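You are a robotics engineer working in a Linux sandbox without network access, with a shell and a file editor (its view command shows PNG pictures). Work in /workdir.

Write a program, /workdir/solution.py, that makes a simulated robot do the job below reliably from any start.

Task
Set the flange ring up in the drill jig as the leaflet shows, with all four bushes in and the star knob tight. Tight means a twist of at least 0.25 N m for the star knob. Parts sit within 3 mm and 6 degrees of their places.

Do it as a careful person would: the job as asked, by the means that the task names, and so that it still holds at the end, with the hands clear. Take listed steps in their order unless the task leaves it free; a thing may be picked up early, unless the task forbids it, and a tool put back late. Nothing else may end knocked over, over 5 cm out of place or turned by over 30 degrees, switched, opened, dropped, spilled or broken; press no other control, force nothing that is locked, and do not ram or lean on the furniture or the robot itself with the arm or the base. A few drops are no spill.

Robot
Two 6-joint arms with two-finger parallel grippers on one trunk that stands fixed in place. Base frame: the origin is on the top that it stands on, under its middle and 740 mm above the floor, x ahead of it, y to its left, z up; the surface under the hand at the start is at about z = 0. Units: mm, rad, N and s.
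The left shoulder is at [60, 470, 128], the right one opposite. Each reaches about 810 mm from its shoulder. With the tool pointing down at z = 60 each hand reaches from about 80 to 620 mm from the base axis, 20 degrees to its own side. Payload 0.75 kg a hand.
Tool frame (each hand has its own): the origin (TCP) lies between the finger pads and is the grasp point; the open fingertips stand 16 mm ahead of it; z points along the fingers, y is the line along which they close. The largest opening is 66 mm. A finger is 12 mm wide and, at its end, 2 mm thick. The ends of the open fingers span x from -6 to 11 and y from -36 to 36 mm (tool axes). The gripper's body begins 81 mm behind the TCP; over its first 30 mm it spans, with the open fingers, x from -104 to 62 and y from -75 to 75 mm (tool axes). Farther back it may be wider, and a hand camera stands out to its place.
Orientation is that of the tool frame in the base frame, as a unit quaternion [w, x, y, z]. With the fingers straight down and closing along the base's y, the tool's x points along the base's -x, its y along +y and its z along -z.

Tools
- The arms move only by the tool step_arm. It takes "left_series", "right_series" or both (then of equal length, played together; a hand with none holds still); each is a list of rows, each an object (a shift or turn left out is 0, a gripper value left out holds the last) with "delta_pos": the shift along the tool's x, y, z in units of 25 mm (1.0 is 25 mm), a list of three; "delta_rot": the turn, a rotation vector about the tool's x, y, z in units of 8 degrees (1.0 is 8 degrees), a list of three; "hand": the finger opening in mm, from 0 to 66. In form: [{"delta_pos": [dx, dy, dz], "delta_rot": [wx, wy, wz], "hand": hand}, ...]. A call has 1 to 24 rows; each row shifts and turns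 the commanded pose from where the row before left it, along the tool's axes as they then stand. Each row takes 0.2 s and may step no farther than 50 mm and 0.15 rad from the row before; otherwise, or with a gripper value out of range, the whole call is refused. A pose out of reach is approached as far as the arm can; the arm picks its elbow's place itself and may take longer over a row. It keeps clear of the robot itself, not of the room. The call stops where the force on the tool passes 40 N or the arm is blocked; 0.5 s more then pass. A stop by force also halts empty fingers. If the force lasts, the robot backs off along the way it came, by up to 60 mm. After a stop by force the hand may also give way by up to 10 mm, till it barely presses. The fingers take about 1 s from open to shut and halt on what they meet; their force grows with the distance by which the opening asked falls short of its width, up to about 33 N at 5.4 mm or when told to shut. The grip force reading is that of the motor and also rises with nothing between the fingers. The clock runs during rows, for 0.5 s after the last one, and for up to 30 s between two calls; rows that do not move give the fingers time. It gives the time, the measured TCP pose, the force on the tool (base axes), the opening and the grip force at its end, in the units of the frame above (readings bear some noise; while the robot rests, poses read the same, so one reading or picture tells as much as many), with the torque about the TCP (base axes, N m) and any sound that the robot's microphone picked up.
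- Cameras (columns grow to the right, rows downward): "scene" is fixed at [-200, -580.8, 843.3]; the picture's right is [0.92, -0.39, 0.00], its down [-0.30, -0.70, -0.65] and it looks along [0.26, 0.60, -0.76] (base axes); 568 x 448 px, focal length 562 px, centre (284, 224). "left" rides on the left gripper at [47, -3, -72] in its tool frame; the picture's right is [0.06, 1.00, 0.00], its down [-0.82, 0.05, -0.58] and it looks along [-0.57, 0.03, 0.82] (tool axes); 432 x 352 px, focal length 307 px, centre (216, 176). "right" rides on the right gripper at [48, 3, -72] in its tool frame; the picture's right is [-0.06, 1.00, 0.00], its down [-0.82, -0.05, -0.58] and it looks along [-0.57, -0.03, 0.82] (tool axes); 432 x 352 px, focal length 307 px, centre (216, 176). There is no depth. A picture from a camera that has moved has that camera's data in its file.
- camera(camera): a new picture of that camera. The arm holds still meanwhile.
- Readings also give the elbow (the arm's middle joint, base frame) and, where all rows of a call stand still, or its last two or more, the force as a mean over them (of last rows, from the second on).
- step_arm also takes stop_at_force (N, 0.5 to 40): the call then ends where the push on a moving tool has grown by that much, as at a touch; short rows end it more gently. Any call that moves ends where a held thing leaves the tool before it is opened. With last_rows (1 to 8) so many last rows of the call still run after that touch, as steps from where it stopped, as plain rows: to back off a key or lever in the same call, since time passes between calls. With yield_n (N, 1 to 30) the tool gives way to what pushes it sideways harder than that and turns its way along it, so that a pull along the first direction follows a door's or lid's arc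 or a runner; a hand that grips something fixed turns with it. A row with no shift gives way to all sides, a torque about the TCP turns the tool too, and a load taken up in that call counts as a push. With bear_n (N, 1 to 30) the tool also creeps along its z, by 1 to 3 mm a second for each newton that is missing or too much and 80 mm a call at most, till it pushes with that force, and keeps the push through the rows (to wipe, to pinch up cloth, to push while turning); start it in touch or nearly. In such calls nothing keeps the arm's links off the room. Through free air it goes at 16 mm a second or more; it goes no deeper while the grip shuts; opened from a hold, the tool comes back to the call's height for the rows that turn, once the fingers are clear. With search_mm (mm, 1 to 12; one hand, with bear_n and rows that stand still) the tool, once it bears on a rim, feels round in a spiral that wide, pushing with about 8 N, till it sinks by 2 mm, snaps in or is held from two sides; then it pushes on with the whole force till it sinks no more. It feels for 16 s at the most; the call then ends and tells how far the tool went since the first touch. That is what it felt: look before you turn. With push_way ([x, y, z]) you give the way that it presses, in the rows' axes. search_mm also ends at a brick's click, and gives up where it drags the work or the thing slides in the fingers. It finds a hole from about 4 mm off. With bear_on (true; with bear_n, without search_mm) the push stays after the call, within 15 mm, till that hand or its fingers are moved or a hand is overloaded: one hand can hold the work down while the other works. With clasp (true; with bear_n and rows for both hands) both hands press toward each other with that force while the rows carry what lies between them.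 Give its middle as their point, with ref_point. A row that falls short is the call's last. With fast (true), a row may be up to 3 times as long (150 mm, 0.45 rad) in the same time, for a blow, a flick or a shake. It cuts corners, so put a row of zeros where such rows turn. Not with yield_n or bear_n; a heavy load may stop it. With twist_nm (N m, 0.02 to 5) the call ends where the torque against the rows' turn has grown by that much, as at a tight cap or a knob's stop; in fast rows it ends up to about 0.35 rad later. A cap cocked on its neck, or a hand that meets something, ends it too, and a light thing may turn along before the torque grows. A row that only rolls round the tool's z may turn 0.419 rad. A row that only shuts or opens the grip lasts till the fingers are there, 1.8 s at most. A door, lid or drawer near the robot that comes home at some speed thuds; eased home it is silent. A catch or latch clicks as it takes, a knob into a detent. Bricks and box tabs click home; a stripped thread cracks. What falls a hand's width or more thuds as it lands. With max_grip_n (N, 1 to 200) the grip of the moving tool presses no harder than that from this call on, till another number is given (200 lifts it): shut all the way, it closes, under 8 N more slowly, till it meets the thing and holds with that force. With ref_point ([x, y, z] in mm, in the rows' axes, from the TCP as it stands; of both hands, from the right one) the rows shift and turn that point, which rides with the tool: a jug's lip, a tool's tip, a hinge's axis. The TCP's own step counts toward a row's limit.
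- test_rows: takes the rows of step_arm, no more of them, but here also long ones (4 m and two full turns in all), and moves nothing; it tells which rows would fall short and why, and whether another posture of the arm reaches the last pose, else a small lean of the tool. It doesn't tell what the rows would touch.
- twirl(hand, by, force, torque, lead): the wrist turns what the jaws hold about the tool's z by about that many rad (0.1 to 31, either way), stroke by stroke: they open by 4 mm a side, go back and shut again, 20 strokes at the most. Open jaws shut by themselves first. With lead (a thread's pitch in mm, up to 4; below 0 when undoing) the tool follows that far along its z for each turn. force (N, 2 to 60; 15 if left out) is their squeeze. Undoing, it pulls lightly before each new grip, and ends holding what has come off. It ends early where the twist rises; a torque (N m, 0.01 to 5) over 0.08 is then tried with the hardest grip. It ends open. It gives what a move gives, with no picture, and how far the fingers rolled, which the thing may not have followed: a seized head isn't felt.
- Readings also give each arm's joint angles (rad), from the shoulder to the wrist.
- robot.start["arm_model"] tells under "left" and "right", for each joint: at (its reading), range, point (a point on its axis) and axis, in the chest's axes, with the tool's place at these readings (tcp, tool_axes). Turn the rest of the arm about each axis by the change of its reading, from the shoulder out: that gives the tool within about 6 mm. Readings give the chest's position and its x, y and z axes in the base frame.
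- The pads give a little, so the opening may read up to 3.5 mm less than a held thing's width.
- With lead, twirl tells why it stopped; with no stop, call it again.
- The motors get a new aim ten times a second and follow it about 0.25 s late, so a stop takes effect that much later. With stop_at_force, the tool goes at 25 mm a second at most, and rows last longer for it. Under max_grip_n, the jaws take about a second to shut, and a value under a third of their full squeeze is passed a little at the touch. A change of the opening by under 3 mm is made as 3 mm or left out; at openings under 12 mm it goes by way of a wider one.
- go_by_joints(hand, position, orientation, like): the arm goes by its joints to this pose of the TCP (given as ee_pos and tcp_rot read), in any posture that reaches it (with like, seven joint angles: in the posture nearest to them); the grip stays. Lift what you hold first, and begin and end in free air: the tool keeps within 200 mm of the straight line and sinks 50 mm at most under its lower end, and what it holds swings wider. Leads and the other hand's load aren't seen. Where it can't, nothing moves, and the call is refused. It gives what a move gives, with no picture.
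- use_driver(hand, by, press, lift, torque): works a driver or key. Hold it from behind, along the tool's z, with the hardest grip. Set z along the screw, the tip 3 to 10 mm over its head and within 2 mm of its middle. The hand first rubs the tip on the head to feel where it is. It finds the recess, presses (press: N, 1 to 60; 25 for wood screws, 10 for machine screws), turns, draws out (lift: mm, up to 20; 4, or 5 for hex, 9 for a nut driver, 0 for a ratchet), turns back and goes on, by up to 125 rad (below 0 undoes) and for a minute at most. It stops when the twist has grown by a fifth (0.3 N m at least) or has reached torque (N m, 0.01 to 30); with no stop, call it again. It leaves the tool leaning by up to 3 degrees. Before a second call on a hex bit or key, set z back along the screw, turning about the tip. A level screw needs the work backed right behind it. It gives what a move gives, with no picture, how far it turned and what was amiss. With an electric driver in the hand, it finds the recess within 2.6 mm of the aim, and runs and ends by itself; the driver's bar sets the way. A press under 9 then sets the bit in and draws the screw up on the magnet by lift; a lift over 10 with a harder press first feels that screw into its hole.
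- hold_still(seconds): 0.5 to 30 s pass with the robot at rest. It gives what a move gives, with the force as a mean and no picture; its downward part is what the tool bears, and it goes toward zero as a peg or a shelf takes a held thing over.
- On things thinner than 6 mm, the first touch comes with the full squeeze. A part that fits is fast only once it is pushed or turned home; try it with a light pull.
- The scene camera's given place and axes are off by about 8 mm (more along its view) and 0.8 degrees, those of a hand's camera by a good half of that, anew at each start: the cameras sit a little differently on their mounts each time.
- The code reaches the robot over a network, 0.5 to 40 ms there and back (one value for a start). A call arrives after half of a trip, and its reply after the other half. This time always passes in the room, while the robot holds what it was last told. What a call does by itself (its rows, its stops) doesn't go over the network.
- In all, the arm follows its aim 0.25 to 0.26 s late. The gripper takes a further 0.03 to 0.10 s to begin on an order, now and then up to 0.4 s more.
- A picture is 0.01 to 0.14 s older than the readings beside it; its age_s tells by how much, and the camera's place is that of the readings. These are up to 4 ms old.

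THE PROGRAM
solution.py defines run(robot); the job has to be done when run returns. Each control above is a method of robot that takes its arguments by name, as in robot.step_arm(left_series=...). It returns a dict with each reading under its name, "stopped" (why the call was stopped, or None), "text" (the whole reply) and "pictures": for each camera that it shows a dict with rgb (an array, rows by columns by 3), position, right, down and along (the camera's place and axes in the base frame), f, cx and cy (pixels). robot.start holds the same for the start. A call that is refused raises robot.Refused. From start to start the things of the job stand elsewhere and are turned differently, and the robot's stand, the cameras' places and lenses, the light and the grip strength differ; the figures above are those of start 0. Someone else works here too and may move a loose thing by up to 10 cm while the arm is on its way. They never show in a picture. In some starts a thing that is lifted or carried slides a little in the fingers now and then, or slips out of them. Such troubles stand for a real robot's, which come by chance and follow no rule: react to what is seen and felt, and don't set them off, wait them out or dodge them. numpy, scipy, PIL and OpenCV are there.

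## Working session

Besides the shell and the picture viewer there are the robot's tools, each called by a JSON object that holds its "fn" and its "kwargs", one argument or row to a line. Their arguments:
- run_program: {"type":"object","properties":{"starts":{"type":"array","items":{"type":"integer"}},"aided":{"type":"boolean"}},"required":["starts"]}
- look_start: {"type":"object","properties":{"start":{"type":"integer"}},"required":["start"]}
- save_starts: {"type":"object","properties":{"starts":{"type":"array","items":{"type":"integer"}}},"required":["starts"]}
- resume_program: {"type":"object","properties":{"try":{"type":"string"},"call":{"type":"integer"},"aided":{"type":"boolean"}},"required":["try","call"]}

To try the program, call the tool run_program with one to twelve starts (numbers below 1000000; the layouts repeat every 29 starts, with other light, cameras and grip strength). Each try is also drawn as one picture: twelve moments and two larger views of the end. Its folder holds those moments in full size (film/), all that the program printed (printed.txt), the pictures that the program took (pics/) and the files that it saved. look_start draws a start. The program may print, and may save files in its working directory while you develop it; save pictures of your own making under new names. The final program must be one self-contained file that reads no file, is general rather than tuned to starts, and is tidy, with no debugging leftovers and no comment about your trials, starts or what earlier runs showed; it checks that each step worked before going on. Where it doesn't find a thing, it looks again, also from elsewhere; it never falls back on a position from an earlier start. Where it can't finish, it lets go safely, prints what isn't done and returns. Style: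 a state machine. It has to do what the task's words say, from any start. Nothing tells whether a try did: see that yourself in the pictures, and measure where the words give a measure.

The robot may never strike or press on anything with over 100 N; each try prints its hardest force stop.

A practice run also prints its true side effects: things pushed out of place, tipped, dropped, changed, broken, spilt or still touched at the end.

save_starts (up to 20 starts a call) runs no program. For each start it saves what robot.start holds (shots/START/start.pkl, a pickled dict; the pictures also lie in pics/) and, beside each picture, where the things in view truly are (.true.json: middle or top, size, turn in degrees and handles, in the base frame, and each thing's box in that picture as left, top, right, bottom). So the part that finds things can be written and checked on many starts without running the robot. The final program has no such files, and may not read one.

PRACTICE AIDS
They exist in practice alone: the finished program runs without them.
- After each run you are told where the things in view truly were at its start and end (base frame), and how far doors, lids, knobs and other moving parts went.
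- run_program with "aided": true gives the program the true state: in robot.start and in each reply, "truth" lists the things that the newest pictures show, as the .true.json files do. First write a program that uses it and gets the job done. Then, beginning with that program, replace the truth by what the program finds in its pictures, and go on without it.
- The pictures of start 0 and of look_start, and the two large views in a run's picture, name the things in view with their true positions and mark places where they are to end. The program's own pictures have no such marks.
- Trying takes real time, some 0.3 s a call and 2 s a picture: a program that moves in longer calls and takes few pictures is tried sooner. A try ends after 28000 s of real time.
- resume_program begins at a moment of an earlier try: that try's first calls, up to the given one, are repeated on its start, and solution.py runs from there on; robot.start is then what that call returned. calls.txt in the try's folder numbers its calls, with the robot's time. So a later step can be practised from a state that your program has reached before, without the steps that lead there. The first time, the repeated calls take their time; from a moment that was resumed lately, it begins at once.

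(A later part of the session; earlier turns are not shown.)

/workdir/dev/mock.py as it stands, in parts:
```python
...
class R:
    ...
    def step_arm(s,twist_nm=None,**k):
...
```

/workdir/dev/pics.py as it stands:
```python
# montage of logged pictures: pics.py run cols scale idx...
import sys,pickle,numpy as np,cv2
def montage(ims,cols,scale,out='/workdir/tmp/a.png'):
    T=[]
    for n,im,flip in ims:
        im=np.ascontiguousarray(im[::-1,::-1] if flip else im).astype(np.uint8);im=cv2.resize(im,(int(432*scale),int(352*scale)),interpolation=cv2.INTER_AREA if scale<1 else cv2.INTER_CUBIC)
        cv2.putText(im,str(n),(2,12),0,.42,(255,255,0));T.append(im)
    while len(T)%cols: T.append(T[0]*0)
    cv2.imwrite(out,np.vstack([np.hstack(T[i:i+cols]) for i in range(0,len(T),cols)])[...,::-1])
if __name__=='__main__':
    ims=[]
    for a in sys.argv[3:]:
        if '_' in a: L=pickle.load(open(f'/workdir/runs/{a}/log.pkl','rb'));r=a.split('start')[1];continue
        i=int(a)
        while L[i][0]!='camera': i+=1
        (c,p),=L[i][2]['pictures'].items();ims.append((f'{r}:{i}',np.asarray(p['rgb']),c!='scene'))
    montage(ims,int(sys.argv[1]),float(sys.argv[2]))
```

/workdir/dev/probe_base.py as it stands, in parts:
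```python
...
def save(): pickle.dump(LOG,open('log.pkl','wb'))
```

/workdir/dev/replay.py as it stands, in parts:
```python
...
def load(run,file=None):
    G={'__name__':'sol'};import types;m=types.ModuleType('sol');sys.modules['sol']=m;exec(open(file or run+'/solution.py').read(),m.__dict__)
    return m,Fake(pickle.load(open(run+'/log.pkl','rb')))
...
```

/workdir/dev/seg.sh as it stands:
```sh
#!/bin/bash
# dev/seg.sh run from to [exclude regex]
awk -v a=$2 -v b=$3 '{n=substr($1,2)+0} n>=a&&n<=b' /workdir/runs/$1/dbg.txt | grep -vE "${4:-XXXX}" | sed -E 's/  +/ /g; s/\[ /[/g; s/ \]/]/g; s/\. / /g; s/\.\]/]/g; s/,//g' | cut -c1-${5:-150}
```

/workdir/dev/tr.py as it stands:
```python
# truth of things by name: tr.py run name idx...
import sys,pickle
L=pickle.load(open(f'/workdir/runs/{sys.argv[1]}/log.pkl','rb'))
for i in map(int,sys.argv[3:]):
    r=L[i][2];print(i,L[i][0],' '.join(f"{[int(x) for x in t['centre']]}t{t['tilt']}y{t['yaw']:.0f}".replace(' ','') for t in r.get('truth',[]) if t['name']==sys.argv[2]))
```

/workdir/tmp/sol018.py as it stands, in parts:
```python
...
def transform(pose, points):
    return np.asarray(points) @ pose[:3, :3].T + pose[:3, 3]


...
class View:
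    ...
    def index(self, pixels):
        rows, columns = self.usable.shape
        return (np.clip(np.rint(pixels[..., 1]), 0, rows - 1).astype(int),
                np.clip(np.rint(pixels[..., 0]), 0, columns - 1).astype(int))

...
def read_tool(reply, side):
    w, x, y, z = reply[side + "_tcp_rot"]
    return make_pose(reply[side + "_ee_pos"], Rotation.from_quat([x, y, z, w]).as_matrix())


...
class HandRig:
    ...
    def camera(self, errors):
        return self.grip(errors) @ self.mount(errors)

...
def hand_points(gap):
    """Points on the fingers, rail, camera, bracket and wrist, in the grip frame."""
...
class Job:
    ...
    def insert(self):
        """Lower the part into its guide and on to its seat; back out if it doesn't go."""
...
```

```bash
cd /workdir; cat > solution.py <<'E'
import numpy as np,pickle
def run(robot):
    P=[]
    def st(rows,**k):
        r=robot.step_arm(right_series=rows,**k)
        t=[(t['centre'],t['tilt']) for t in r.get('truth',[]) if t['name']=='flange ring']
        extra=[l for l in r['text'].split('\n') if not l.startswith(('left_','right_','time_s','chest','left joints','right joints'))]
        print(r['right_ee_pos'],r['right_wrist_force'][2],r['right_finger_gap'],t,' '.join(extra)[:170]);return r
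    def dz(d,n=2): return st([{'delta_pos':[0,0,d/25/n]}]*n+[{}]*2)
    def pic():
        from PIL import Image
        P.append(0);Image.fromarray(np.asarray(robot.camera(camera='right')['pictures']['right']['rgb'])).save(f'p{len(P)}.png')
    print(robot.start['right_ee_pos'],robot.start['right_joint angles'])
    for i in range(3): dz(4)
    pic()
    st([{'hand':0}]*3);pic()
    dz(-45,8);pic();st([{}]*8);dz(-45,6);st([{}]*8)
E
```

```text
(no output)
```

{"fn": "resume_program", "kwargs": {
  "try": "018_start2015",
  "call": 328,
  "aided": true
}}

```text
start 2015: the program ran to its end; ended at 573 s after 11 calls; force stops 0; side effects: none; picture: runs/020_start2015/film.png
truly, at the start (base frame, mm): jig base middle [145.0, -47.0, 47.0], turned 90.0 degrees; rest button middle [326.0, -313.0, 17.0], turned 91.0 degrees; rest button middle [325.0, -265.0, 17.0], turned 91.0 degrees; rest button middle [324.0, -217.0, 17.0], turned 91.0 degrees; centring boss middle [160.0, -196.0, 25.0], turned 114.0 degrees; flange ring middle [17.0, -317.0, 8.0], turned 66.0 degrees; bush plate middle [18.0, 184.0, 14.0], turned 98.0 degrees; drill bush middle [296.0, 104.0, 18.0], turned 111.0 degrees; drill bush middle [278.0, 149.0, 18.0], turned 111.0 degrees; drill bush middle [260.0, 193.0, 18.0], turned 111.0 degrees; drill bush middle [243.0, 238.0, 18.0], turned 111.0 degrees; thrust collar middle [158.0, 169.0, 6.0], turned 83.0 degrees; star knob middle [150.0, 288.0, 14.0], turned 73.0 degrees; bush stand middle [269.0, 171.0, 8.0], turned 111.0 degrees; button stand middle [325.0, -265.0, 8.0], turned 91.0 degrees
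truly, at the end (base frame, mm): jig base middle [146.0, -50.0, 47.0], turned 92.0 degrees; rest button middle [105.0, -64.0, 17.0], turned -47.0 degrees; rest button middle [169.0, -99.0, 17.0], turned 32.0 degrees; rest button middle [167.0, -26.0, 17.0], turned -149.0 degrees; centring boss middle [147.0, -63.0, 41.0], turned 121.0 degrees; flange ring middle [22.0, -315.0, 8.0], turned 64.0 degrees; bush plate middle [18.0, 184.0, 14.0], turned 98.0 degrees; drill bush middle [296.0, 104.0, 18.0], turned 111.0 degrees; drill bush middle [278.0, 149.0, 18.0], turned 111.0 degrees; drill bush middle [260.0, 193.0, 18.0], turned 111.0 degrees; drill bush middle [243.0, 238.0, 18.0], turned 111.0 degrees; thrust collar middle [158.0, 169.0, 6.0], turned 83.0 degrees; star knob middle [150.0, 288.0, 14.0], turned 73.0 degrees; bush stand middle [269.0, 171.0, 8.0], turned 111.0 degrees; button stand middle [324.0, -266.0, 8.0], turned 91.0 degrees; leaflet middle [-196.0, 24.0, 133.0], turned 90.0 degrees
[35.4, -285.6, 22.4] [1.733, -0.269, 0.0, 2.62, -0.037, 0.815, -1.237]
[35.1, -286.1, 18.9] 3.0 34.0 [([23.0, -322.0, 8.0], 0)] 
[35.4, -287.0, 16.0] 1.8 34.0 [([23.0, -322.0, 8.0], 0)] 
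[35.4, -287.3, 15.7] 1.5 34.0 [([23.0, -322.0, 8.0], 0)] 
[35.2, -287.2, 15.5] 10.1 22.3 [([23.0, -322.0, 8.0], 0)] 
[36.2, -293.7, 50.0] -13.2 24.7 [([24.0, -329.0, 34.0], 11)] 
[35.9, -293.1, 51.2] -13.4 24.7 [([24.0, -328.0, 34.0], 11)] 
[34.5, -289.5, 96.7] -1.4 0.0 [([22.0, -315.0, 8.0], 0)] stopped in row 7 (right hand): the held thing left the tool; the commanded pose is now the measured one
[34.5, -289.4, 97.0] 0.3 0.0 [([22.0, -315.0, 8.0], 0)]
```

```bash
cd /workdir; python3 -c "
from PIL import Image
import numpy as np
a=np.hstack([np.asarray(Image.open(f'/workdir/runs/020_start2015/p{i}.png'))[::-1,::-1] for i in (1,2,3)]);Image.fromarray(a).save('/workdir/tmp/a.png')"; for r in runs/01[78]_start*; do echo -n "${r#runs/} "; grep -h "fingers 0 " $r/dbg.txt | awk '{printf "%s/%.0f ",$4,$5}' | cut -c1-130; echo; done | grep .
```

```text
017_start0 14.60/32 14.60/33 14.60/32 23.40/33 21.80/33 35.60/32 16.50/34 16.50/33 16.50/33 16.70/33 
017_start1015 14.80/20 0.00/16 14.80/20 14.80/20 0.00/16 14.80/20 14.80/20 0.00/16 14.80/20 23.50/20 22.50/20 0.00/14 22.20/20 35.80/20 
017_start1051 14.40/29 14.40/29 0.00/22 14.40/29 23.70/29 21.80/29 35.50/28 17.00/29 17.00/29 0.00/23 17.00/29 0.00/23 16.60/29 35.10/29 46.20/2
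017_start1057 14.50/25 0.00/19 14.50/26 0.00/20 14.50/25 14.80/25 23.50/24 22.20/25 0.00/19 
017_start1093 14.50/33 14.50/33 14.30/33 23.30/33 21.80/33 35.60/33 16.50/33 16.50/33 16.40/33 16.80/34 0.00/26 34.80/33 46.80/33 46.80/33 46.50
017_start13 14.50/28 14.50/27 14.50/27 23.40/28 22.40/28 35.30/28 16.80/28 16.80/28 16.80/28 16.50/28 35.00/28 
017_start15 14.40/32 14.40/33 14.40/33 23.40/34 22.40/33 35.60/33 16.40/33 16.40/33 16.80/33 16.60/33 35.20/33 46.40/33 46.40/33 46.60/33 46.6
017_start7 14.60/33 14.60/33 14.60/33 23.20/33 21.90/34 35.40/33 16.70/33 16.70/33 16.70/33 16.70/33 35.10/33 46.70/33 46.70/33 46.40/34 46.4
018_start0 14.60/32 14.60/33 14.60/33 23.40/33 22.00/33 35.60/33 16.50/33 16.50/33 16.50/33 16.20/33 35.10/33 46.60/33 
018_start13 14.50/28 14.50/28 14.50/28 23.40/28 22.40/28 22.40/28 22.10/28 35.30/28 16.80/28 16.80/28 16.80/28 16.50/28 35.00/28 46.50/28 
018_start2 14.50/33 14.50/33 14.50/33 23.10/33 22.50/34 35.50/33 16.80/33 16.80/33 16.60/33 16.80/34 34.90/33 46.20/33 
018_start2009 14.70/25 0.00/20 14.70/25 14.70/25 0.00/20 14.70/26 14.70/25 0.00/20 14.70/25 14.70/25 23.30/25 0.00/18 23.50/25 21.80/25 35.50/25
018_start2011 14.60/33 0.00/26 14.60/33 14.20/33 0.00/24 14.60/33 14.60/33 0.00/23 23.20/33 0.00/25 23.40/33 21.80/33 35.60/33 0.00/25 35.50/33 
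018_start2013 14.70/21 0.00/17 14.40/21 14.70/21 14.70/21 0.00/16 14.70/21 23.40/21 21.90/21 35.70/21 0.00/15 35.40/21 35.10/21 0.00/16 35.10/21
018_start2015 14.60/33 0.00/26 14.60/33 14.60/33 14.20/33 0.00/24 14.60/33 23.40/34 22.00/32 21.60/33 22.10/33 22.10/33 21.80/33 21.80/33 22.10/
018_start2019 14.50/33 0.00/26 14.50/33 14.50/33 14.50/33 0.00/22 14.50/33 14.50/33 23.40/33 21.80/33 35.30/33 0.00/26 16.50/34 0.00/26 0.00/26 
018_start2023 14.50/33 0.00/26 14.20/33 14.50/33 0.00/25 14.50/33 14.50/33 0.00/26 23.40/33 0.00/24 22.40/32 0.00/25 22.40/33 35.60/33 16.50/33 
018_start4 14.40/33 14.40/33 14.40/32 23.50/33 22.10/33 35.50/33 16.60/33 16.60/33 16.60/33 16.80/33 35.00/32 46.60/32 
018_start5 14.40/33 14.40/33 14.40/33 23.40/33 21.80/33 35.50/33 16.80/33 16.80/33 16.80/33 16.80/33 35.10/33 46.40/33 
018_start6 14.80/26 14.80/25 14.80/25 23.40/25 22.00/25 22.00/25 35.30/25 16.90/25 16.90/25 16.90/25 16.60/25 35.30/25 46.40/25 
```

View /workdir/tmp/a.png

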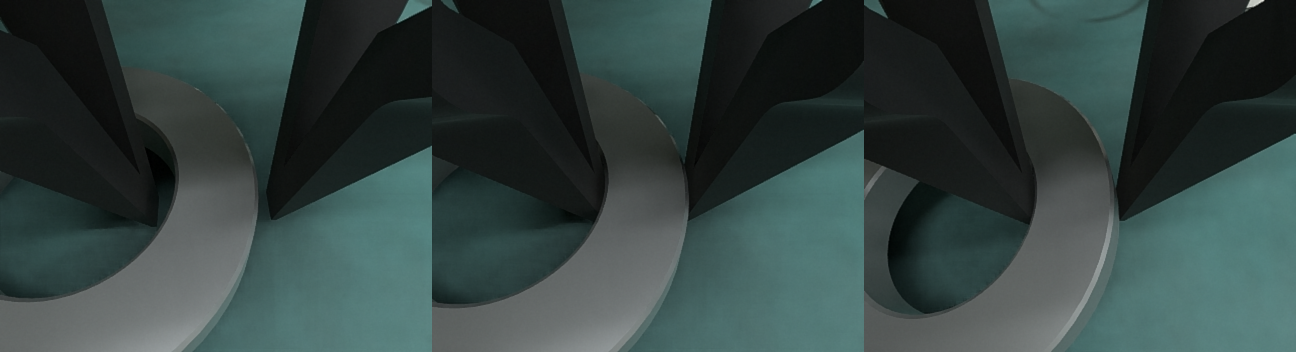

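```bash
cd /workdir; cat > solution.py <<'E'
import numpy as np,pickle
def run(robot):
    def st(rows,p=0,**k):
        r=robot.step_arm(right_series=rows,**k)
        t=[(t['centre'],t['tilt'],t['yaw']) for t in r.get('truth',[]) if t['name']=='flange ring']
        if p or r['stopped']: print(r['right_ee_pos'],r['right_wrist_force'][2],r['right_torque'],r['right_finger_gap'],t,r['right_joint angles'][-1],(r['stopped'] or '')[30:60])
        return r
    def dz(d,n=2,p=0): return st([{'delta_pos':[0,0,d/25/n]}]*n+[{}]*2,p)
    def turn(a): st([{'delta_rot':[0,0,a/8/6]}]*6+[{}]*2,ref_point=[2.8,40,0])
    for a in (0,10,10,15,15,20):
        dz(-5);turn(a);dz(5)
        st([{'hand':0}]*3,1)
        dz(-24,6,1);dz(24,6)
        st([{'hand':34}]*3)
E
```

```text
(no output)
```

{"fn": "resume_program", "kwargs": {
  "try": "018_start2015",
  "call": 328,
  "aided": true
}}

```text
start 2015: the program ran to its end; ended at 630 s after 42 calls; force stops 0; side effects: none; picture: runs/021_start2015/film.png
truly, at the start (base frame, mm): jig base middle [145.0, -47.0, 47.0], turned 90.0 degrees; rest button middle [326.0, -313.0, 17.0], turned 91.0 degrees; rest button middle [325.0, -265.0, 17.0], turned 91.0 degrees; rest button middle [324.0, -217.0, 17.0], turned 91.0 degrees; centring boss middle [160.0, -196.0, 25.0], turned 114.0 degrees; flange ring middle [17.0, -317.0, 8.0], turned 66.0 degrees; bush plate middle [18.0, 184.0, 14.0], turned 98.0 degrees; drill bush middle [296.0, 104.0, 18.0], turned 111.0 degrees; drill bush middle [278.0, 149.0, 18.0], turned 111.0 degrees; drill bush middle [260.0, 193.0, 18.0], turned 111.0 degrees; drill bush middle [243.0, 238.0, 18.0], turned 111.0 degrees; thrust collar middle [158.0, 169.0, 6.0],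 turned 83.0 degrees; star knob middle [150.0, 288.0, 14.0], turned 73.0 degrees; bush stand middle [269.0, 171.0, 8.0], turned 111.0 degrees; button stand middle [325.0, -265.0, 8.0], turned 91.0 degrees
truly, at the end (base frame, mm): jig base middle [146.0, -50.0, 47.0], turned 92.0 degrees; rest button middle [105.0, -64.0, 17.0], turned -47.0 degrees; rest button middle [169.0, -99.0, 17.0], turned 32.0 degrees; rest button middle [167.0, -26.0, 17.0], turned -149.0 degrees; centring boss middle [147.0, -63.0, 41.0], turned 121.0 degrees; flange ring middle [25.0, -322.0, 8.0], turned 69.0 degrees; bush plate middle [18.0, 184.0, 14.0], turned 98.0 degrees; drill bush middle [296.0, 104.0, 18.0], turned 111.0 degrees; drill bush middle [278.0, 149.0, 18.0], turned 111.0 degrees; drill bush middle [260.0, 193.0, 18.0], turned 111.0 degrees; drill bush middle [243.0, 238.0, 18.0], turned 111.0 degrees; thrust collar middle [158.0, 169.0, 6.0], turned 83.0 degrees; star knob middle [150.0, 288.0, 14.0], turned 73.0 degrees; button stand middle [324.0, -266.0, 8.0], turned 91.0 degrees; bush stand middle [269.0, 171.0, 8.0], turned 111.0 degrees; leaflet middle [-196.0, 24.0, 133.0], turned 90.0 degrees
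[34.3, -286.3, 21.6] 11.4 [-0.23, -0.08, -0.03] 22.3 [([23.0, -321.0, 8.0], 0, 67.0)] -1.223 
[36.6, -294.1, 36.8] -8.9 [0.35, -0.05, 0.01] 22.3 [([26.0, -330.0, 24.0], 2, 67.0)] -1.232 
[40.8, -287.7, 21.6] 10.4 [-0.14, -0.14, -0.01] 21.8 [([23.0, -322.0, 8.0], 0, 67.0)] -1.091 
[41.9, -294.0, 36.4] -9.4 [0.3, -0.03, -0.02] 21.8 [([25.0, -329.0, 22.0], 2, 68.0)] -1.087 
[48.5, -290.8, 21.3] 3.4 [-0.09, -0.14, 0.09] 21.8 [([24.0, -322.0, 8.0], 0, 68.0)] -0.949 
[48.7, -296.8, 38.0] -9.0 [0.27, -0.12, 0.02] 21.8 [([24.0, -329.0, 25.0], 1, 67.0)] -0.949 
[57.0, -295.2, 22.3] 4.9 [-0.11, 0.05, 0.0] 21.8 [([24.0, -320.0, 8.0], 0, 68.0)] -0.733 
[57.7, -302.7, 37.8] -8.4 [0.23, -0.15, -0.03] 21.8 [([26.0, -329.0, 23.0], 1, 69.0)] -0.735 
[63.9, -302.7, 22.3] 5.3 [-0.1, 0.14, 0.09] 22.0 [([24.0, -320.0, 8.0], 0, 69.0)] -0.511 
[65.0, -310.2, 38.2] -9.4 [0.21, -0.23, 0.02] 22.0 [([25.0, -328.0, 23.0], 1, 68.0)] -0.515 
[69.9, -315.0, 25.4] 12.7 [-0.11, 0.03, 0.03] 21.6 [([25.0, -321.0, 8.0], 0, 68.0)] -0.194 
[70.3, -322.7, 40.3] -8.4 [0.16, -0.27, 0.01] 21.6 [([26.0, -330.0, 20.0], 4, 69.0)] -0.199
```

```bash
cd /workdir; python3 - <<'E'
s=open('solution.py').read()
s=s[:s.index('    for a in')]+'''    st([{'hand':0}]*3,1)
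    dz(-20,6,1)
    for i in range(9): dz(-6,2,1)
    dz(-50,8,1)
    dz(124,20,1);st([{'hand':34}]*3);st([{'hand':0}]*3,1)
    dz(-50,8,1)
'''
open('solution.py','w').write(s)
E
```

```text
(no output)
```

{"fn": "resume_program", "kwargs": {
  "try": "018_start2015",
  "call": 328,
  "aided": true
}}

```text
start 2015: the program ran to its end; ended at 588 s after 16 calls; force stops 1, the hardest at 58 N; side effects: none; picture: runs/022_start2015/film.png
truly, at the start (base frame, mm): jig base middle [145.0, -47.0, 47.0], turned 90.0 degrees; rest button middle [326.0, -313.0, 17.0], turned 91.0 degrees; rest button middle [325.0, -265.0, 17.0], turned 91.0 degrees; rest button middle [324.0, -217.0, 17.0], turned 91.0 degrees; centring boss middle [160.0, -196.0, 25.0], turned 114.0 degrees; flange ring middle [17.0, -317.0, 8.0], turned 66.0 degrees; bush plate middle [18.0, 184.0, 14.0], turned 98.0 degrees; drill bush middle [296.0, 104.0, 18.0], turned 111.0 degrees; drill bush middle [278.0, 149.0, 18.0], turned 111.0 degrees; drill bush middle [260.0, 193.0, 18.0], turned 111.0 degrees; drill bush middle [243.0, 238.0, 18.0], turned 111.0 degrees; thrust collar middle [158.0, 169.0, 6.0], turned 83.0 degrees; star knob middle [150.0, 288.0, 14.0], turned 73.0 degrees; bush stand middle [269.0, 171.0, 8.0], turned 111.0 degrees; button stand middle [325.0, -265.0, 8.0], turned 91.0 degrees
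truly, at the end (base frame, mm): jig base middle [146.0, -50.0, 47.0], turned 92.0 degrees; rest button middle [105.0, -64.0, 17.0], turned -47.0 degrees; rest button middle [169.0, -99.0, 17.0], turned 32.0 degrees; rest button middle [167.0, -26.0, 17.0], turned -149.0 degrees; centring boss middle [147.0, -63.0, 41.0], turned 121.0 degrees; flange ring middle [25.0, -326.0, 8.0], turned 69.0 degrees; bush plate middle [18.0, 184.0, 14.0], turned 98.0 degrees; drill bush middle [296.0, 104.0, 18.0], turned 111.0 degrees; drill bush middle [278.0, 149.0, 18.0], turned 111.0 degrees; drill bush middle [260.0, 193.0, 18.0], turned 111.0 degrees; drill bush middle [243.0, 238.0, 18.0], turned 111.0 degrees; thrust collar middle [158.0, 169.0, 6.0], turned 83.0 degrees; star knob middle [150.0, 288.0, 14.0], turned 73.0 degrees; button stand middle [324.0, -266.0, 8.0], turned 91.0 degrees; bush stand middle [269.0, 171.0, 8.0], turned 111.0 degrees; leaflet middle [-196.0, 24.0, 133.0], turned 90.0 degrees
[35.2, -286.0, 22.0] 12.6 [-0.16, -0.01, -0.09] 22.1 [([24.0, -321.0, 8.0], 0, 68.0)] -1.229 
[36.0, -294.4, 32.9] -8.9 [0.3, -0.01, 0.01] 22.1 [([25.0, -330.0, 20.0], 2, 68.0)] -1.236 
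[36.0, -293.7, 38.5] -10.1 [0.35, 0.0, 0.0] 22.1 [([25.0, -330.0, 26.0], 2, 68.0)] -1.237 
[35.9, -293.4, 44.7] -12.0 [0.5, 0.03, -0.01] 22.7 [([25.0, -329.0, 28.0], 2, 68.0)] -1.239 
[36.0, -293.2, 50.1] -10.5 [0.32, 0.01, 0.03] 23.0 [([25.0, -329.0, 30.0], 6, 68.0)] -1.239 
[35.0, -292.4, 56.6] -9.6 [0.34, -0.05, 0.02] 23.2 [([25.0, -327.0, 33.0], 11, 68.0)] -1.237 
[35.0, -291.0, 64.2] -3.1 [0.12, -0.01, 0.07] 0.0 [([25.0, -327.0, 8.0], 0, 69.0)] -1.237  the held thing left the tool;
[35.3, -293.6, 66.0] -2.1 [0.09, -0.02, -0.01] 0.0 [([25.0, -327.0, 8.0], 0, 69.0)] -1.243 
[35.4, -293.6, 71.5] -3.3 [0.08, -0.02, 0.04] 0.0 [([25.0, -327.0, 8.0], 0, 69.0)] -1.244 
[34.6, -293.1, 77.1] -1.3 [0.11, 0.02, 0.05] 0.0 [([25.0, -327.0, 8.0], 0, 69.0)] -1.241 
[34.6, -292.4, 83.1] -2.8 [0.09, -0.02, 0.0] 0.0 [([25.0, -327.0, 8.0], 0, 69.0)] -1.241 
[33.2, -288.1, 132.5] -2.2 [0.1, 0.0, 0.0] 0.0 [([25.0, -327.0, 8.0], 0, 69.0)] -1.246 
[35.4, -289.6, 30.8] 6.6 [0.07, -0.01, 0.01] 0.0 [([24.0, -327.0, 8.0], 0, 69.0)] -1.25 : the force on the tool passed
[35.7, -290.1, 31.2] 0.4 [-0.04, 0.03, 0.0] 0.0 [([25.0, -326.0, 8.0], 0, 69.0)] -1.251 
[34.5, -291.3, 75.0] -2.7 [0.11, 0.02, 0.01] 0.0 [([25.0, -326.0, 8.0], 0, 69.0)] -1.248
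```

```bash
cd /workdir; python3 dev/tr.py 018_start6 "flange ring" 153 154 155 192 193;  python3 dev/tr.py 018_start13 "flange ring" 171 174; dev/seg.sh 018_start6 152 155 "^.{0,8} +[mM] " 130; ls shots/0 shots/0/pics; python3 - <<'E'
import json,glob,numpy as np
R={'flange ring':51,'bush plate':70,'centring boss':28.5,'thrust collar':18,'star knob':24,'rest button':8,'drill bush':9}
for n in range(29):
    T=json.load(open(glob.glob(f'/workdir/shots/{n}/pics/*scene.true.json')[0]))
    T=T if isinstance(T,list) else T.get('things',T)
    out=[]
    for t in T:
        if t['name'] in R:
            c=t.get('centre') or t.get('middle');d=np.hypot(c[0]-60,abs(c[1])-470)-R[t['name']]
            if d<150: out.append(f"{t['name'].split()[1]} {c[0]:.0f},{c[1]:.0f} d{d:.0f}")
    if out: print(n,out,end='; ')
E
```

```text
153 step_arm [28,-300,8]t0y97
154 step_arm [28,-300,8]t0y97
155 step_arm [30,-293,8]t0y94
192 step_arm [31,-292,8]t0y93
193 step_arm [26,-290,52]t1y92
171 step_arm [31,-296,48]t1y104
174 step_arm [170,-116,17]t10y72
[152] == pick | flange ring right t 262.80 tries 0
[153] mv [65 -298 7] miss [-0.1 -0.5 0.3] [-0 0 -0.3] F [0.2 0.8 1.1] gap 33.80
[154] fingers 0 22.00 25.40
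[155] TEXT step_arm stopped in row 8 (right hand): the held thing left the tool; the commanded pose is now the measured one stoppe
[155] RETRY flange ring recover
[155] == recover | flange ring right t 267.90 tries 1
shots/0:
pics
start.pkl

shots/0/pics:
000_left.json
000_left.png
000_left.true.json
000_right.json
000_right.png
000_right.true.json
000_scene.json
000_scene.png
000_scene.true.json
0 ['button 52,333 d129']; 1 ['ring 7,-277 d149', 'plate 34,289 d113']; 6 ['ring 28,-300 d122']; 7 ['ring 8,-305 d122']; 10 ['knob 115,-306 d149']; 11 ['ring 193,366 d118']; 12 ['ring 36,-298 d123']; 13 ['ring 35,-297 d124', 'knob 91,339 d111']; 14 ['ring 17,-317 d108']; 17 ['knob 112,310 d144']; 20 ['ring 134,-286 d147', 'plate 42,281 d120']; 23 ['plate 46,303 d98']; 24 ['ring -2,-280 d149', 'knob 69,338 d108']; 25 ['ring 231,378 d143']; 27 ['ring 17,-283 d141']; 
```

```bash
cd /workdir; cat > solution.py <<'E'
import numpy as np
from scipy.spatial.transform import Rotation
def run(robot):
    S=[robot.start]
    def st(rows,p=0,**k):
        r=robot.step_arm(right_series=rows,**k);S[0]=r
        t=[t for t in r.get('truth',[]) if t['name']=='flange ring'][0];c=t['centre']
        if p or r['stopped']: print(p,c,t['tilt'],'d',round(np.hypot(c[0]-60,c[1]+470)-51),r['right_wrist_force'],(r['stopped'] or '')[30:60],'OOR'*('out of reach' in r['text']))
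        return c
    def mv(d,n=4,p=0,**k):
        w,x,y,z=S[0]['right_tcp_rot'];d=Rotation.from_quat([x,y,z,w]).inv().apply(d)
        return st([{'delta_pos':list(d/25/n)}]*n+[{}]*2,p,**k)
    st([{'hand':0}]*3)
    mv((0,0,18),6);mv((0,40,0),6);c=mv((0,0,25),6,'up')
    for x,z in ((25,45),(60,45),(120,45),(-20,45),(25,62),(25,75),(25,90)):
        c=mv((x-c[0],-285-c[1],z-c[2]),8)
        c=mv((0,-35-(x<0 or x>100)*15,0),10,(x,z))
        c=mv((0,40,0),6)
    c=mv((0,0,10-c[2]),10)
E
```

```text
(no output)
```

{"fn": "resume_program", "kwargs": {
  "try": "018_start2015",
  "call": 328,
  "aided": true
}}

```text
start 2015: the program ran to its end; ended at 622 s after 26 calls; force stops 0; side effects: jig ring is still touched; picture: runs/023_start2015/film.png
truly, at the start (base frame, mm): jig base middle [145.0, -47.0, 47.0], turned 90.0 degrees; rest button middle [326.0, -313.0, 17.0], turned 91.0 degrees; rest button middle [325.0, -265.0, 17.0], turned 91.0 degrees; rest button middle [324.0, -217.0, 17.0], turned 91.0 degrees; centring boss middle [160.0, -196.0, 25.0], turned 114.0 degrees; flange ring middle [17.0, -317.0, 8.0], turned 66.0 degrees; bush plate middle [18.0, 184.0, 14.0], turned 98.0 degrees; drill bush middle [296.0, 104.0, 18.0], turned 111.0 degrees; drill bush middle [278.0, 149.0, 18.0], turned 111.0 degrees; drill bush middle [260.0, 193.0, 18.0], turned 111.0 degrees; drill bush middle [243.0, 238.0, 18.0], turned 111.0 degrees; thrust collar middle [158.0, 169.0, 6.0], turned 83.0 degrees; star knob middle [150.0, 288.0, 14.0], turned 73.0 degrees; bush stand middle [269.0, 171.0, 8.0], turned 111.0 degrees; button stand middle [325.0, -265.0, 8.0], turned 91.0 degrees
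truly, at the end (base frame, mm): jig base middle [146.0, -50.0, 47.0], turned 92.0 degrees; rest button middle [105.0, -64.0, 17.0], turned -47.0 degrees; rest button middle [169.0, -99.0, 17.0], turned 32.0 degrees; rest button middle [167.0, -26.0, 17.0], turned -149.0 degrees; centring boss middle [147.0, -63.0, 41.0], turned 121.0 degrees; flange ring middle [26.0, -271.0, 13.0], turned 69.0 degrees; bush plate middle [18.0, 184.0, 14.0], turned 98.0 degrees; drill bush middle [296.0, 104.0, 18.0], turned 111.0 degrees; drill bush middle [278.0, 149.0, 18.0], turned 111.0 degrees; drill bush middle [260.0, 193.0, 18.0], turned 111.0 degrees; drill bush middle [243.0, 238.0, 18.0], turned 111.0 degrees; thrust collar middle [158.0, 169.0, 6.0], turned 83.0 degrees; star knob middle [150.0, 288.0, 14.0], turned 73.0 degrees; button stand middle [324.0, -266.0, 8.0], turned 91.0 degrees; bush stand middle [269.0, 171.0, 8.0], turned 111.0 degrees; leaflet middle [-196.0, 24.0, 133.0], turned 90.0 degrees
up [28.0, -290.0, 44.0] 2 d 132 [-0.8, 0.3, -9.3]  
(25, 45) [22.0, -313.0, 49.0] 1 d 111 [0.5, 4.2, -7.4]  
(60, 45) [60.0, -313.0, 43.0] 0 d 106 [-0.4, 5.9, -6.2]  
(120, 45) [120.0, -328.0, 44.0] 1 d 103 [1.5, 7.3, -7.4]  
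(-20, 45) [-21.0, -329.0, 43.0] 1 d 112 [-1.7, 4.0, -7.9]  
(25, 62) [25.0, -313.0, 61.0] 0 d 110 [0.1, 6.8, -6.5]  
(25, 75) [24.0, -313.0, 72.0] 0 d 110 [0.9, 4.2, -6.3]  
(25, 90) [27.0, -313.0, 90.0] 1 d 109 [0.2, 7.8, -6.1]
```

```bash
cd /workdir; sed -i 's/for x,z in .*/for x,z in ((30,105),(30,120),(30,135),(30,150),(30,170)):/' solution.py
```

```text
(no output)
```

{"fn": "resume_program", "kwargs": {
  "try": "018_start2015",
  "call": 328,
  "aided": true
}}

```text
start 2015: the program ran to its end; ended at 603 s after 20 calls; force stops 0; side effects: none; picture: runs/024_start2015/film.png
truly, at the start (base frame, mm): jig base middle [145.0, -47.0, 47.0], turned 90.0 degrees; rest button middle [326.0, -313.0, 17.0], turned 91.0 degrees; rest button middle [325.0, -265.0, 17.0], turned 91.0 degrees; rest button middle [324.0, -217.0, 17.0], turned 91.0 degrees; centring boss middle [160.0, -196.0, 25.0], turned 114.0 degrees; flange ring middle [17.0, -317.0, 8.0], turned 66.0 degrees; bush plate middle [18.0, 184.0, 14.0], turned 98.0 degrees; drill bush middle [296.0, 104.0, 18.0], turned 111.0 degrees; drill bush middle [278.0, 149.0, 18.0], turned 111.0 degrees; drill bush middle [260.0, 193.0, 18.0], turned 111.0 degrees; drill bush middle [243.0, 238.0, 18.0], turned 111.0 degrees; thrust collar middle [158.0, 169.0, 6.0], turned 83.0 degrees; star knob middle [150.0, 288.0, 14.0], turned 73.0 degrees; bush stand middle [269.0, 171.0, 8.0], turned 111.0 degrees; button stand middle [325.0, -265.0, 8.0], turned 91.0 degrees
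truly, at the end (base frame, mm): jig base middle [146.0, -50.0, 47.0], turned 92.0 degrees; rest button middle [105.0, -64.0, 17.0], turned -47.0 degrees; rest button middle [169.0, -99.0, 17.0], turned 32.0 degrees; rest button middle [167.0, -26.0, 17.0], turned -149.0 degrees; centring boss middle [147.0, -63.0, 41.0], turned 121.0 degrees; flange ring middle [34.0, -260.0, 8.0], turned 70.0 degrees; bush plate middle [18.0, 184.0, 14.0], turned 98.0 degrees; drill bush middle [296.0, 104.0, 18.0], turned 111.0 degrees; drill bush middle [278.0, 149.0, 18.0], turned 111.0 degrees; drill bush middle [260.0, 193.0, 18.0], turned 111.0 degrees; drill bush middle [243.0, 238.0, 18.0], turned 111.0 degrees; thrust collar middle [158.0, 169.0, 6.0], turned 83.0 degrees; star knob middle [150.0, 288.0, 14.0], turned 73.0 degrees; bush stand middle [269.0, 171.0, 8.0], turned 111.0 degrees
up [28.0, -290.0, 44.0] 2 d 132 [-0.8, 0.3, -9.3]  
(30, 105) [28.0, -315.0, 107.0] 1 d 107 [0.7, 3.3, -6.5]  
(30, 120) [31.0, -314.0, 118.0] 1 d 108 [0.2, 3.1, -6.5]  
0 [34.0, -260.0, 8.0] 0 d 161 [1.6, -2.6, 0.4]  the held thing left the tool; 
(30, 135) [34.0, -260.0, 8.0] 0 d 161 [-0.2, 2.1, 2.0]  
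(30, 150) [34.0, -260.0, 8.0] 0 d 161 [-0.3, 2.4, 3.7]  OOR
(30, 170) [34.0, -260.0, 8.0] 0 d 161 [0.2, 2.4, 3.1]  OOR
```

```bash
cd /workdir; cat > dev/r3.py <<'E'
import sys,glob,pickle,numpy as np
sys.path.insert(0,'dev');from core import *
for run in sorted(glob.glob('/workdir/runs/018_start*')):
    L=pickle.load(open(run+'/log.pkl','rb'));best=[]
    for i,(n,k,r) in enumerate(L):
        if n!='step_arm' or isinstance(r,str): continue
        for side in('left','right'):
            if side+'_series' not in k: continue
            P=transform(read_tool(r,side)@FINGERTIPS,hand_points(66.));d=np.maximum(np.hypot(P[:,0]-50,abs(P[:,1])-470)-107,P[:,2]-125)
            j=d.argmin();best.append((round(d[j]),i,P[j].round().astype(int).tolist(),hand_points(66.)[j].round().astype(int).tolist(),r[side+'_wrist_force']))
    print(run[-9:],min(best))
E
python3 dev/r3.py; python3 - <<'E'
import pickle,collections,re
for s in (2009,2019,13):
    L=pickle.load(open(f'/workdir/runs/018_start{s}/log.pkl','rb'));c=collections.Counter()
    for n,k,r in L:
        if n=='test_rows': c.update(set(re.findall(r'row \d+: ([a-z][^;(]*)',r['text'])))
    print(s,c)
E
```

```text
18_start0 (-11, 98, [42, 374, 107], [60, -12, -84], [-0.9, -0.9, 1.7])
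8_start13 (-13, 464, [73, 379, 103], [60, -12, -84], [0.5, 1.0, 0.1])
18_start2 (32, 370, [130, -360, 157], [60, -12, -84], [-0.5, 0.8, 1.7])
start2009 (-26, 1023, [29, 391, 95], [-5, -36, 0], [0.0, 1.3, 1.6])
start2011 (-12, 1099, [-29, -417, 113], [-19, 53, -34], [0.9, -0.5, 2.4])
start2013 (4, 261, [64, -360, 105], [60, 12, -84], [0.4, -0.6, 1.7])
start2015 (-16, 472, [10, -389, 109], [5, 36, 0], [0.6, 0.1, 2.0])
start2019 (-23, 409, [-28, 501, 102], [-5, 36, 0], [1.1, 0.3, 0.7])
start2023 (-16, 245, [-37, -444, 107], [-5, 36, 0], [1.2, -0.5, 2.2])
18_start4 (32, 158, [63, -331, 148], [60, -6, -84], [-0.8, 0.1, 1.0])
18_start5 (12, 106, [55, 351, 100], [60, -12, -84], [-0.3, -0.3, 1.9])
18_start6 (3, 151, [58, -360, 103], [60, 0, -84], [0.4, 0.3, 1.4])
2009 Counter({'joint 1 at its end ': 516, "the arm would meet the robot's body": 405})
2019 Counter({'joint 1 at its end ': 378, "the arm would meet the robot's body": 107, 'joint 6 at its end ': 1})
13 Counter()
```

```bash
cd /workdir; cat > dev/tj.py <<'E'
# tj.py run name from to : changes of the true poses of things with that name that are off their regular places
import sys,pickle,numpy as np
L=pickle.load(open(f'/workdir/runs/{sys.argv[1]}/log.pkl','rb'));seen=[];out=[]
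for i in range(int(sys.argv[3]),min(int(sys.argv[4]),len(L))):
    r=L[i][2]
    if isinstance(r,str): continue
    for t in r.get('truth',[]):
        if t['name']==sys.argv[2]:
            v=np.r_[t['centre'],t['tilt']/5]
            if all(abs(v-s).max()>2.5 for s in seen): seen.append(v);out.append(f"{i}@{r.get('time_s',0):.0f}:{[int(x) for x in t['centre']]}t{t['tilt']}".replace(' ',''))
print(' '.join(out[:int(sys.argv[5]) if len(sys.argv)>5 else 30]))
E
python3 dev/tj.py 018_start2009 "rest button" 54 1024; python3 dev/tj.py 018_start2009 "drill bush" 1378 1954; echo; python3 dev/tj.py 018_start2011 "drill bush" 416 790; echo; python3 dev/tj.py 018_start2019 "rest button" 138 781
```

```text
54@134:[7,-101,11]t180 54@134:[289,-181,17]t0 54@134:[260,-143,17]t0 88@197:[7,-101,51]t180 91@200:[79,-228,10]t98 92@200:[92,-253,11]t180
1378@1750:[265,14,18]t0 1378@1750:[282,58,18]t0 1378@1750:[299,103,18]t0 1378@1750:[317,148,18]t0 1544@2100:[283,58,56]t0 1547@2105:[146,-88,132]t10 1548@2106:[133,-150,13]t180

416@0:[54,-96,18]t0 416@0:[34,-139,18]t0 416@0:[13,-182,18]t0 416@0:[-8,-225,57]t0 417@713:[210,-64,13]t180

138@0:[53,200,17]t0 138@0:[55,152,59]t1 138@0:[197,-40,17]t0 139@274:[122,-1,24]t90
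```

```bash
cd /workdir; dev/seg.sh 018_start2009 1364 1379 "(button|boss|ring|plate) .*(True|False)" 150 | head -34; echo; dev/seg.sh 018_start2011 471 478 "(button|boss|ring|plate) .*(True|False)" 150
```

```text
[1364] mv [146 -62 102] miss [-0 0.9 -0.2] [-0.2 -0 0.1] F [0.3 0.4 -2.9] gap 43.50
[1364] == verify | bush plate left t 1731.30 tries 0
[1367] mv [139 -23 134] miss [0.1 1.1 1.3] [0 0.1 0.2] F [1.1 -5.0 1.4] gap 65.90
[1368] m jig base True s 1.00 q 0.65 sh 0.20 c 0.28 [-0.5 0 -0] [0.1 0.1 -0.1]
[1368] M jig base True s 1.00 q 0.69 sh 0.19 c 0.29 [-0.6 0.1 -0.1] [0.1 0 -0.2]
[1368] RETRY drill bush 1 search
[1368] == search | drill bush 1 left t 1734.30 tries 1
[1369] mv [170 170 200] miss [0.7 0.6 -0.3] [-0 -0.3 0.3] F [1.1 -2.9 0.1] gap 65.90
[1370] m jig base True s 0.98 q 0.64 sh 0.44 c 0.38 [0.4 -0.8 -0] [-0 -0 0.1]
[1370] M jig base True s 0.97 q 0.65 sh 0.45 c 0.38 [0.6 -0.8 0.2] [-0 0 0.2]
[1370] found bush stand [292 80] 68
[1370] == plan | drill bush 1 left t 1738.40 tries 1
[1372] plan left approach lean 0 roll -10 34 tilt 0 
[1372] == approach | drill bush 1 left t 1738.40 tries 1
[1373] mv [260 33 78] miss [-1.2 -1.5 1.6] [-0.1 -0.2 0.1] F [1.0 -0.1 1.2] gap 65.90
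[1374] m jig base True s 0.89 q 0.67 sh 0.18 c 0.61 [-0.3 -0.6 0.4] [-0 0.1 0.1]
[1374] M jig base True s 0.89 q 0.69 sh 0.18 c 0.61 [-0.3 -0.6 0.5] [0 0.1 0.2]
[1374] m bush stand True s 1.00 q 0.87 sh 0.45 c 0.73 [0.1 0 0.4] [-0 -0.1 -0]
[1374] M bush stand True s 1.00 q 0.87 sh 0.45 c 0.73 [0.1 0 0.4] [-0 -0.1 -0]
[1374] m drill bush 1 True s 0.93 q 0.61 sh 1.00 c 1.00 [-0.3 -0.1 0.1] [0.1 -0.1 0]
[1375] mv [265 13 38] miss [-0.1 -0.4 0.6] [-0.1 -0.1 -0.2] F [-1.5 3.6 0.2] gap 30.00
[1376] m bush stand True s 1.00 q 0.90 sh 0.29 c 0.73 [-0 -0.2 0.2] [0 -0 -0]
[1376] M bush stand True s 1.00 q 0.90 sh 0.29 c 0.73 [-0 -0.2 0.1] [-0 -0 -0]
[1376] m drill bush 1 True s 0.86 q 0.51 sh 1.00 c 1.00 [0 0 0.1] [0.1 -0.2 0]
[1376] == pick | drill bush 1 left t 1746.70 tries 1
[1377] mv [265 13 19] miss [0.2 0.5 0.2] [-0 -0.1 -0.1] F [-0.4 -0.7 0.9] gap 30.00
[1378] fingers 0 16.80 25.00
[1379] TEXT step_arm stopped in row 8 (left hand): the held thing left the tool; the commanded pose is now the measured one stopped in row 8 (left han
[1379] RETRY drill bush 1 recover
[1379] == recover | drill bush 1 left t 1751.80 tries 2

[471] m jig base False s 0.96 q 0.66 sh 0.11 c 0.61 [0.8 0.2 0.4] [-0 -0.1 -0.1]
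[471] M jig base False s 0.96 q 0.67 sh 0.11 c 0.61 [0.7 0.5 0.4] [-0 -0.1 -0.3]
[471] NOTE confirm True drill bush 1 [208 -65 5] 14 [210 -66 14] 179
[471] == plan | drill bush 1 left t 829.10 tries 2
[473] mv [270 400 200] miss [2.5 0.3 3.6] [0.1 0.2 0.1] F [2.6 -1.7 1.0] gap 65.70
[475] RETRY drill bush 1 approach
[475] plan right approach lean 130 roll 70 -148 tilt 179 NOTE detour 
[475] == approach | drill bush 1 right t 766.00 tries 3
[477] mv [253 -103 51] miss [1.2 0.6 -1.5] [-0 -0.1 -0.2] F [1.3 1.4 1.0] gap 66.10
[478] m jig base True s 0.95 q 0.65 sh 0.36 c 0.41 [-0.8 -0.8 1.6] [-0.1 0.2 0.1]
[478] M jig base True s 0.96 q 0.66 sh 0.36 c 0.41 [-1.5 -1.3 1.3] [-0.1 0.1 -0.1]
[478] m drill bush 1 False s 0.61 q 0.47 sh 1.00 c 0.15 [-0.2 1 -0.9] [-2.1 3.4 -0]
[478] M drill bush 1 False s 0.79 q 0.47 sh 1.00 c 0.19 [-1.1 0.2 -1.8] [3.2 -1.4 -0]
[478] RETRY drill bush 1 search
[478] == search | drill bush 1 right t 849.40 tries 4
```

```bash
cd /workdir; cat dev/s1.py dev/s2.py; dev/seg.sh 018_start2009 105 200 "( [mM] | mv )" 150 | head -20;  dev/seg.sh 018_start2019 151 240 "( [mM] | mv )" 150 | head -14; python3 dev/pics.py 4 0.7 018_start2009 106 110 114 118 018_start2019 152 155 159 163
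```

```text
# offline test of settle on recorded confirm views: s1.py run...
import sys,pickle,glob,time,types;sys.path.insert(0,'/workdir/dev')
from core import *
np.set_printoptions(precision=0,suppress=True,linewidth=200)
def groups(run,kind):
    L=pickle.load(open(run+'/log.pkl','rb'));S=[s for s in pickle.load(open(run+'/snap.pkl','rb')) if s['kind']==kind]
    job=Job(types.SimpleNamespace(start=L[0][2]))
    for g,ss in itertools.groupby(sorted(S,key=lambda s:s['group'][0]),key=lambda s:s['group'][0]):
        ss=list(ss);views=[];T=[]
        for b in job.belief.bodies:
            b.parent=None;b.local=ss[0]['bodies'].get(b.name)
            if b.name==ss[0]['name']: body=b;b.local=None
        for s in ss:
            r=L[s['i']][2];(side,p),=r['pictures'].items();rig=job.arms[side=='right'].rig;rig.bench_tint=s['tint']
            v=View(p,rig,66);v.camera=s['camera'];v.usable=np.unpackbits(s['usable']).reshape(v.usable.shape);v.i=s['i'];v.tint;views.append(v)
            v.truth=[t for t in r['truth'] if t['name']==body.name.rstrip('1234 ') and not any(o.name[:9]==body.name[:9] and np.linalg.norm(o.pose[:3,3]-t['centre'])<13 for o in job.belief.others(body))];T+=v.truth
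        yield job,body,views,ss[0]['group'][1:],T
def show(p,shape): 
    return f"{transform(p,(0,0,(shape.height-shape.depth(0))/2))} t{tilt_of(p)/DEG:.0f} h{np.arctan2(p[1,2],p[0,2])/DEG:.0f}".replace('. ',' ').replace('.]',']').replace('  ',' ')
if __name__=='__main__':
  F=[];f=Belief.fit_to_views
  def g(*a): r=f(*a);F.append(r);return r
  Belief.fit_to_views=g
  for run in sys.argv[1:]:
    for job,body,views,(pose,),T in groups(run,'confirm'):
        F.clear();t0=time.time();ok=job.belief.settle(views,body,pose)
        t=min(T,key=lambda t:np.linalg.norm(t['centre']-pose[:3,3]),default=None)
        near=t and np.linalg.norm(t['centre'][:2]-pose[:2,3])<25
        B=sorted(F[:-1],key=lambda f:-f[0]);alt=next((b for b in B if b[1][:3,2]@B[0][1][:3,2]<.8),B[-1])
        print(run.split('start')[1],views[0].i,body.name[-8:],len(views),ok,'T',near and f"{np.array(t['centre'],int)} t{t['tilt']}",f'| {B[0][0]:.2f}',show(B[0][1],body.shape),f'| alt {alt[0]:.2f} t{tilt_of(alt[1])/DEG:.0f} | loose {F[-1][0]:.2f} t{tilt_of(F[-1][1])/DEG:.0f} {time.time()-t0:.0f}s')
# crops of confirm views with the settled outline: s2.py run idx ... 
from s1 import *
import os
def crop(v,shape,pose,half=55,size=150):
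    P=inverse(v.camera)@pose;c=v.project(transform(P,(0,0,2)));half=half*max(1,shape.radius/12);k=size/half/2
    im=cv2.warpAffine(np.clip(v.rgb*1.3,0,255).astype(np.uint8),np.array([[k,0,size/2-k*c[0]],[0,k,size/2-k*c[1]]]),(size,size),flags=cv2.INTER_CUBIC)
    eye=inverse(P)[:3,3];e=shape.edges_from(eye);e=e[~shape.hides(e[:,:3],eye,-.4)]
    for p in (v.project(transform(P,e[:,:3]))-c)*k+size/2: cv2.circle(im,tuple(int(round(x)) for x in p),0,(255,255,0),-1)
    cv2.putText(im,str(v.i),(2,10),0,.35,(255,0,255));return im
T=[];G={}
for a in sys.argv[1:]:
    if '_' in a: run='runs/'+a;continue
    for job,body,views,(pose,),_ in groups(run,'confirm'):
        if views[0].i==int(a):
            p=body.pose if job.belief.settle(views,body,pose) else pose
            T+=[crop(v,body.shape,p) for v in views];break
n=int(os.environ.get('N',9))
while len(T)%n: T.append(T[0]*0)
cv2.imwrite('tmp/a.png',np.vstack([np.hstack(T[i:i+n]) for i in range(0,len(T),n)])[...,::-1])
[105] RETRY rest button 1 search
[105] == search | rest button 1 right t 222.50 tries 5
[119] NOTE confirm False rest button 1 [35 95 9] 87
[126] NOTE confirm False rest button 1 [12 90 6] 91
[130] NOTE confirm False rest button 1 [21 28 2] 67
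[143] NOTE confirm False rest button 1 [-194 141 3] 98
[144] unreachable [-61 -139 170] short: row 12 13 14 15 (row 12: the arm would meet the robot's body; short by 21.0 mm and 0.035 rad; no cl
[145] unreachable [-67 -127 170] short: row 12 13 14 15 (row 12: the arm would meet the robot's body; short by 23.0 mm and 0.052 rad; no cl
[146] unreachable [-70 -114 170] short: row 11 12 13 14 (row 11: the arm would meet the robot's body; short by 27.0 mm and 0.07 rad; no cle
[147] unreachable [-71 -101 170] short: row 11 12 13 14 (row 11: the arm would meet the robot's body; short by 31.0 mm and 0.087 rad; no cl
[148] unreachable [-75 -147 205] short: row 12 13 14 15 (row 12: the arm would meet the robot's body; short by 26.0 mm and 0.052 rad; no cl
[149] unreachable [-82 -133 205] short: row 12 13 14 15 (row 12: the arm would meet the robot's body; short by 36.0 mm and 0.07 rad; no cle
[150] unreachable [-86 -117 205] short: row 12 13 14 15 (row 12: the arm would meet the robot's body; short by 39.0 mm and 0.087 rad; no cl
[151] unreachable [-87 -101 205] short: row 12 13 14 15 (row 12: the arm would meet the robot's body; short by 35.0 mm and 0.087 rad; no cl
[152] unreachable [-86 -85 205] short: row 12 13 14 15 (row 12: the arm would meet the robot's body; short by 34.0 mm and 0.105 rad; no cl
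[153] unreachable [-70 -88 170] short: row 11 12 13 14 (row 11: the arm would meet the robot's body; short by 26.0 mm and 0.087 rad; no cl
[166] unreachable [-92 -123 72] l short: row 10 11 12 13 14 15 16 17 18 (row 10: the arm would meet the robot's body; short by 9.0 mm 
[167] unreachable [-92 -118 72] l short: row 10 11 12 13 14 15 16 17 18 19 (row 10: the arm would meet the robot's body; short by 3.0
[168] unreachable [-92 -113 72] l short: row 9 10 11 12 13 14 15 16 17 18 19 (row 9: the arm would meet the robot's body; short by 5
[169] unreachable [-90 -128 72] l short: row 10 11 12 13 14 15 16 17 18 (row 10: the arm would meet the robot's body; short by 5.0 mm 
[151] RETRY rest button 2 search
[151] == search | rest button 2 left t 291.40 tries 2
[154] NOTE confirm False rest button 2 [26 -5 4] 69
[154] NOTE confirm False rest button 2 [-39 -27 6] 125
[159] unreachable [-82 -30 75] short: row 7 8 9 10 11 12 13 (row 7: the arm would meet the robot's body; short by 42.0 mm and 0.052 ra
[160] unreachable [-121 -37 75] short: row 8 9 10 11 12 13 14 (row 8: the arm would meet the robot's body; short by 5.0 mm and 0.017 ra
[161] unreachable [-124 -41 75] short: row 8 9 10 11 12 13 14 (row 8: the arm would meet the robot's body; short by 14.0 mm and 0.07 ra
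[162] unreachable [-126 -46 75] short: row 9 10 11 12 13 14 15 (row 9: the arm would meet the robot's body; short by 26.0 mm and 0.14 r
[163] unreachable [-128 -51 75] short: row 9 10 11 12 13 14 15 (row 9: the arm would meet the robot's body; short by 36.0 mm and 0.227 
[164] unreachable [-117 -33 75] short: row 11 12 13 14 15 16 17 18 19 (row 11: the arm would meet the robot's body; short by 28.0 mm 
[165] unreachable [-113 -30 75] short: row 11 12 13 14 15 16 17 18 (row 11: the arm would meet the robot's body; short by 44.0 mm and 
[166] unreachable [-108 -28 75] short: row 10 11 12 13 14 15 16 17 (row 10: the arm would meet the robot's body; short by 31.0 mm and 
[167] unreachable [-121 -16 110] short: row 10 11 12 13 14 15 16 17 (row 10: the arm would meet the robot's body; short by 22.0 mm and 
[168] unreachable [-127 -21 110] short: row 11 12 13 14 15 16 17 18 (row 11: the arm would meet the robot's body; short by 37.0 mm and 
```

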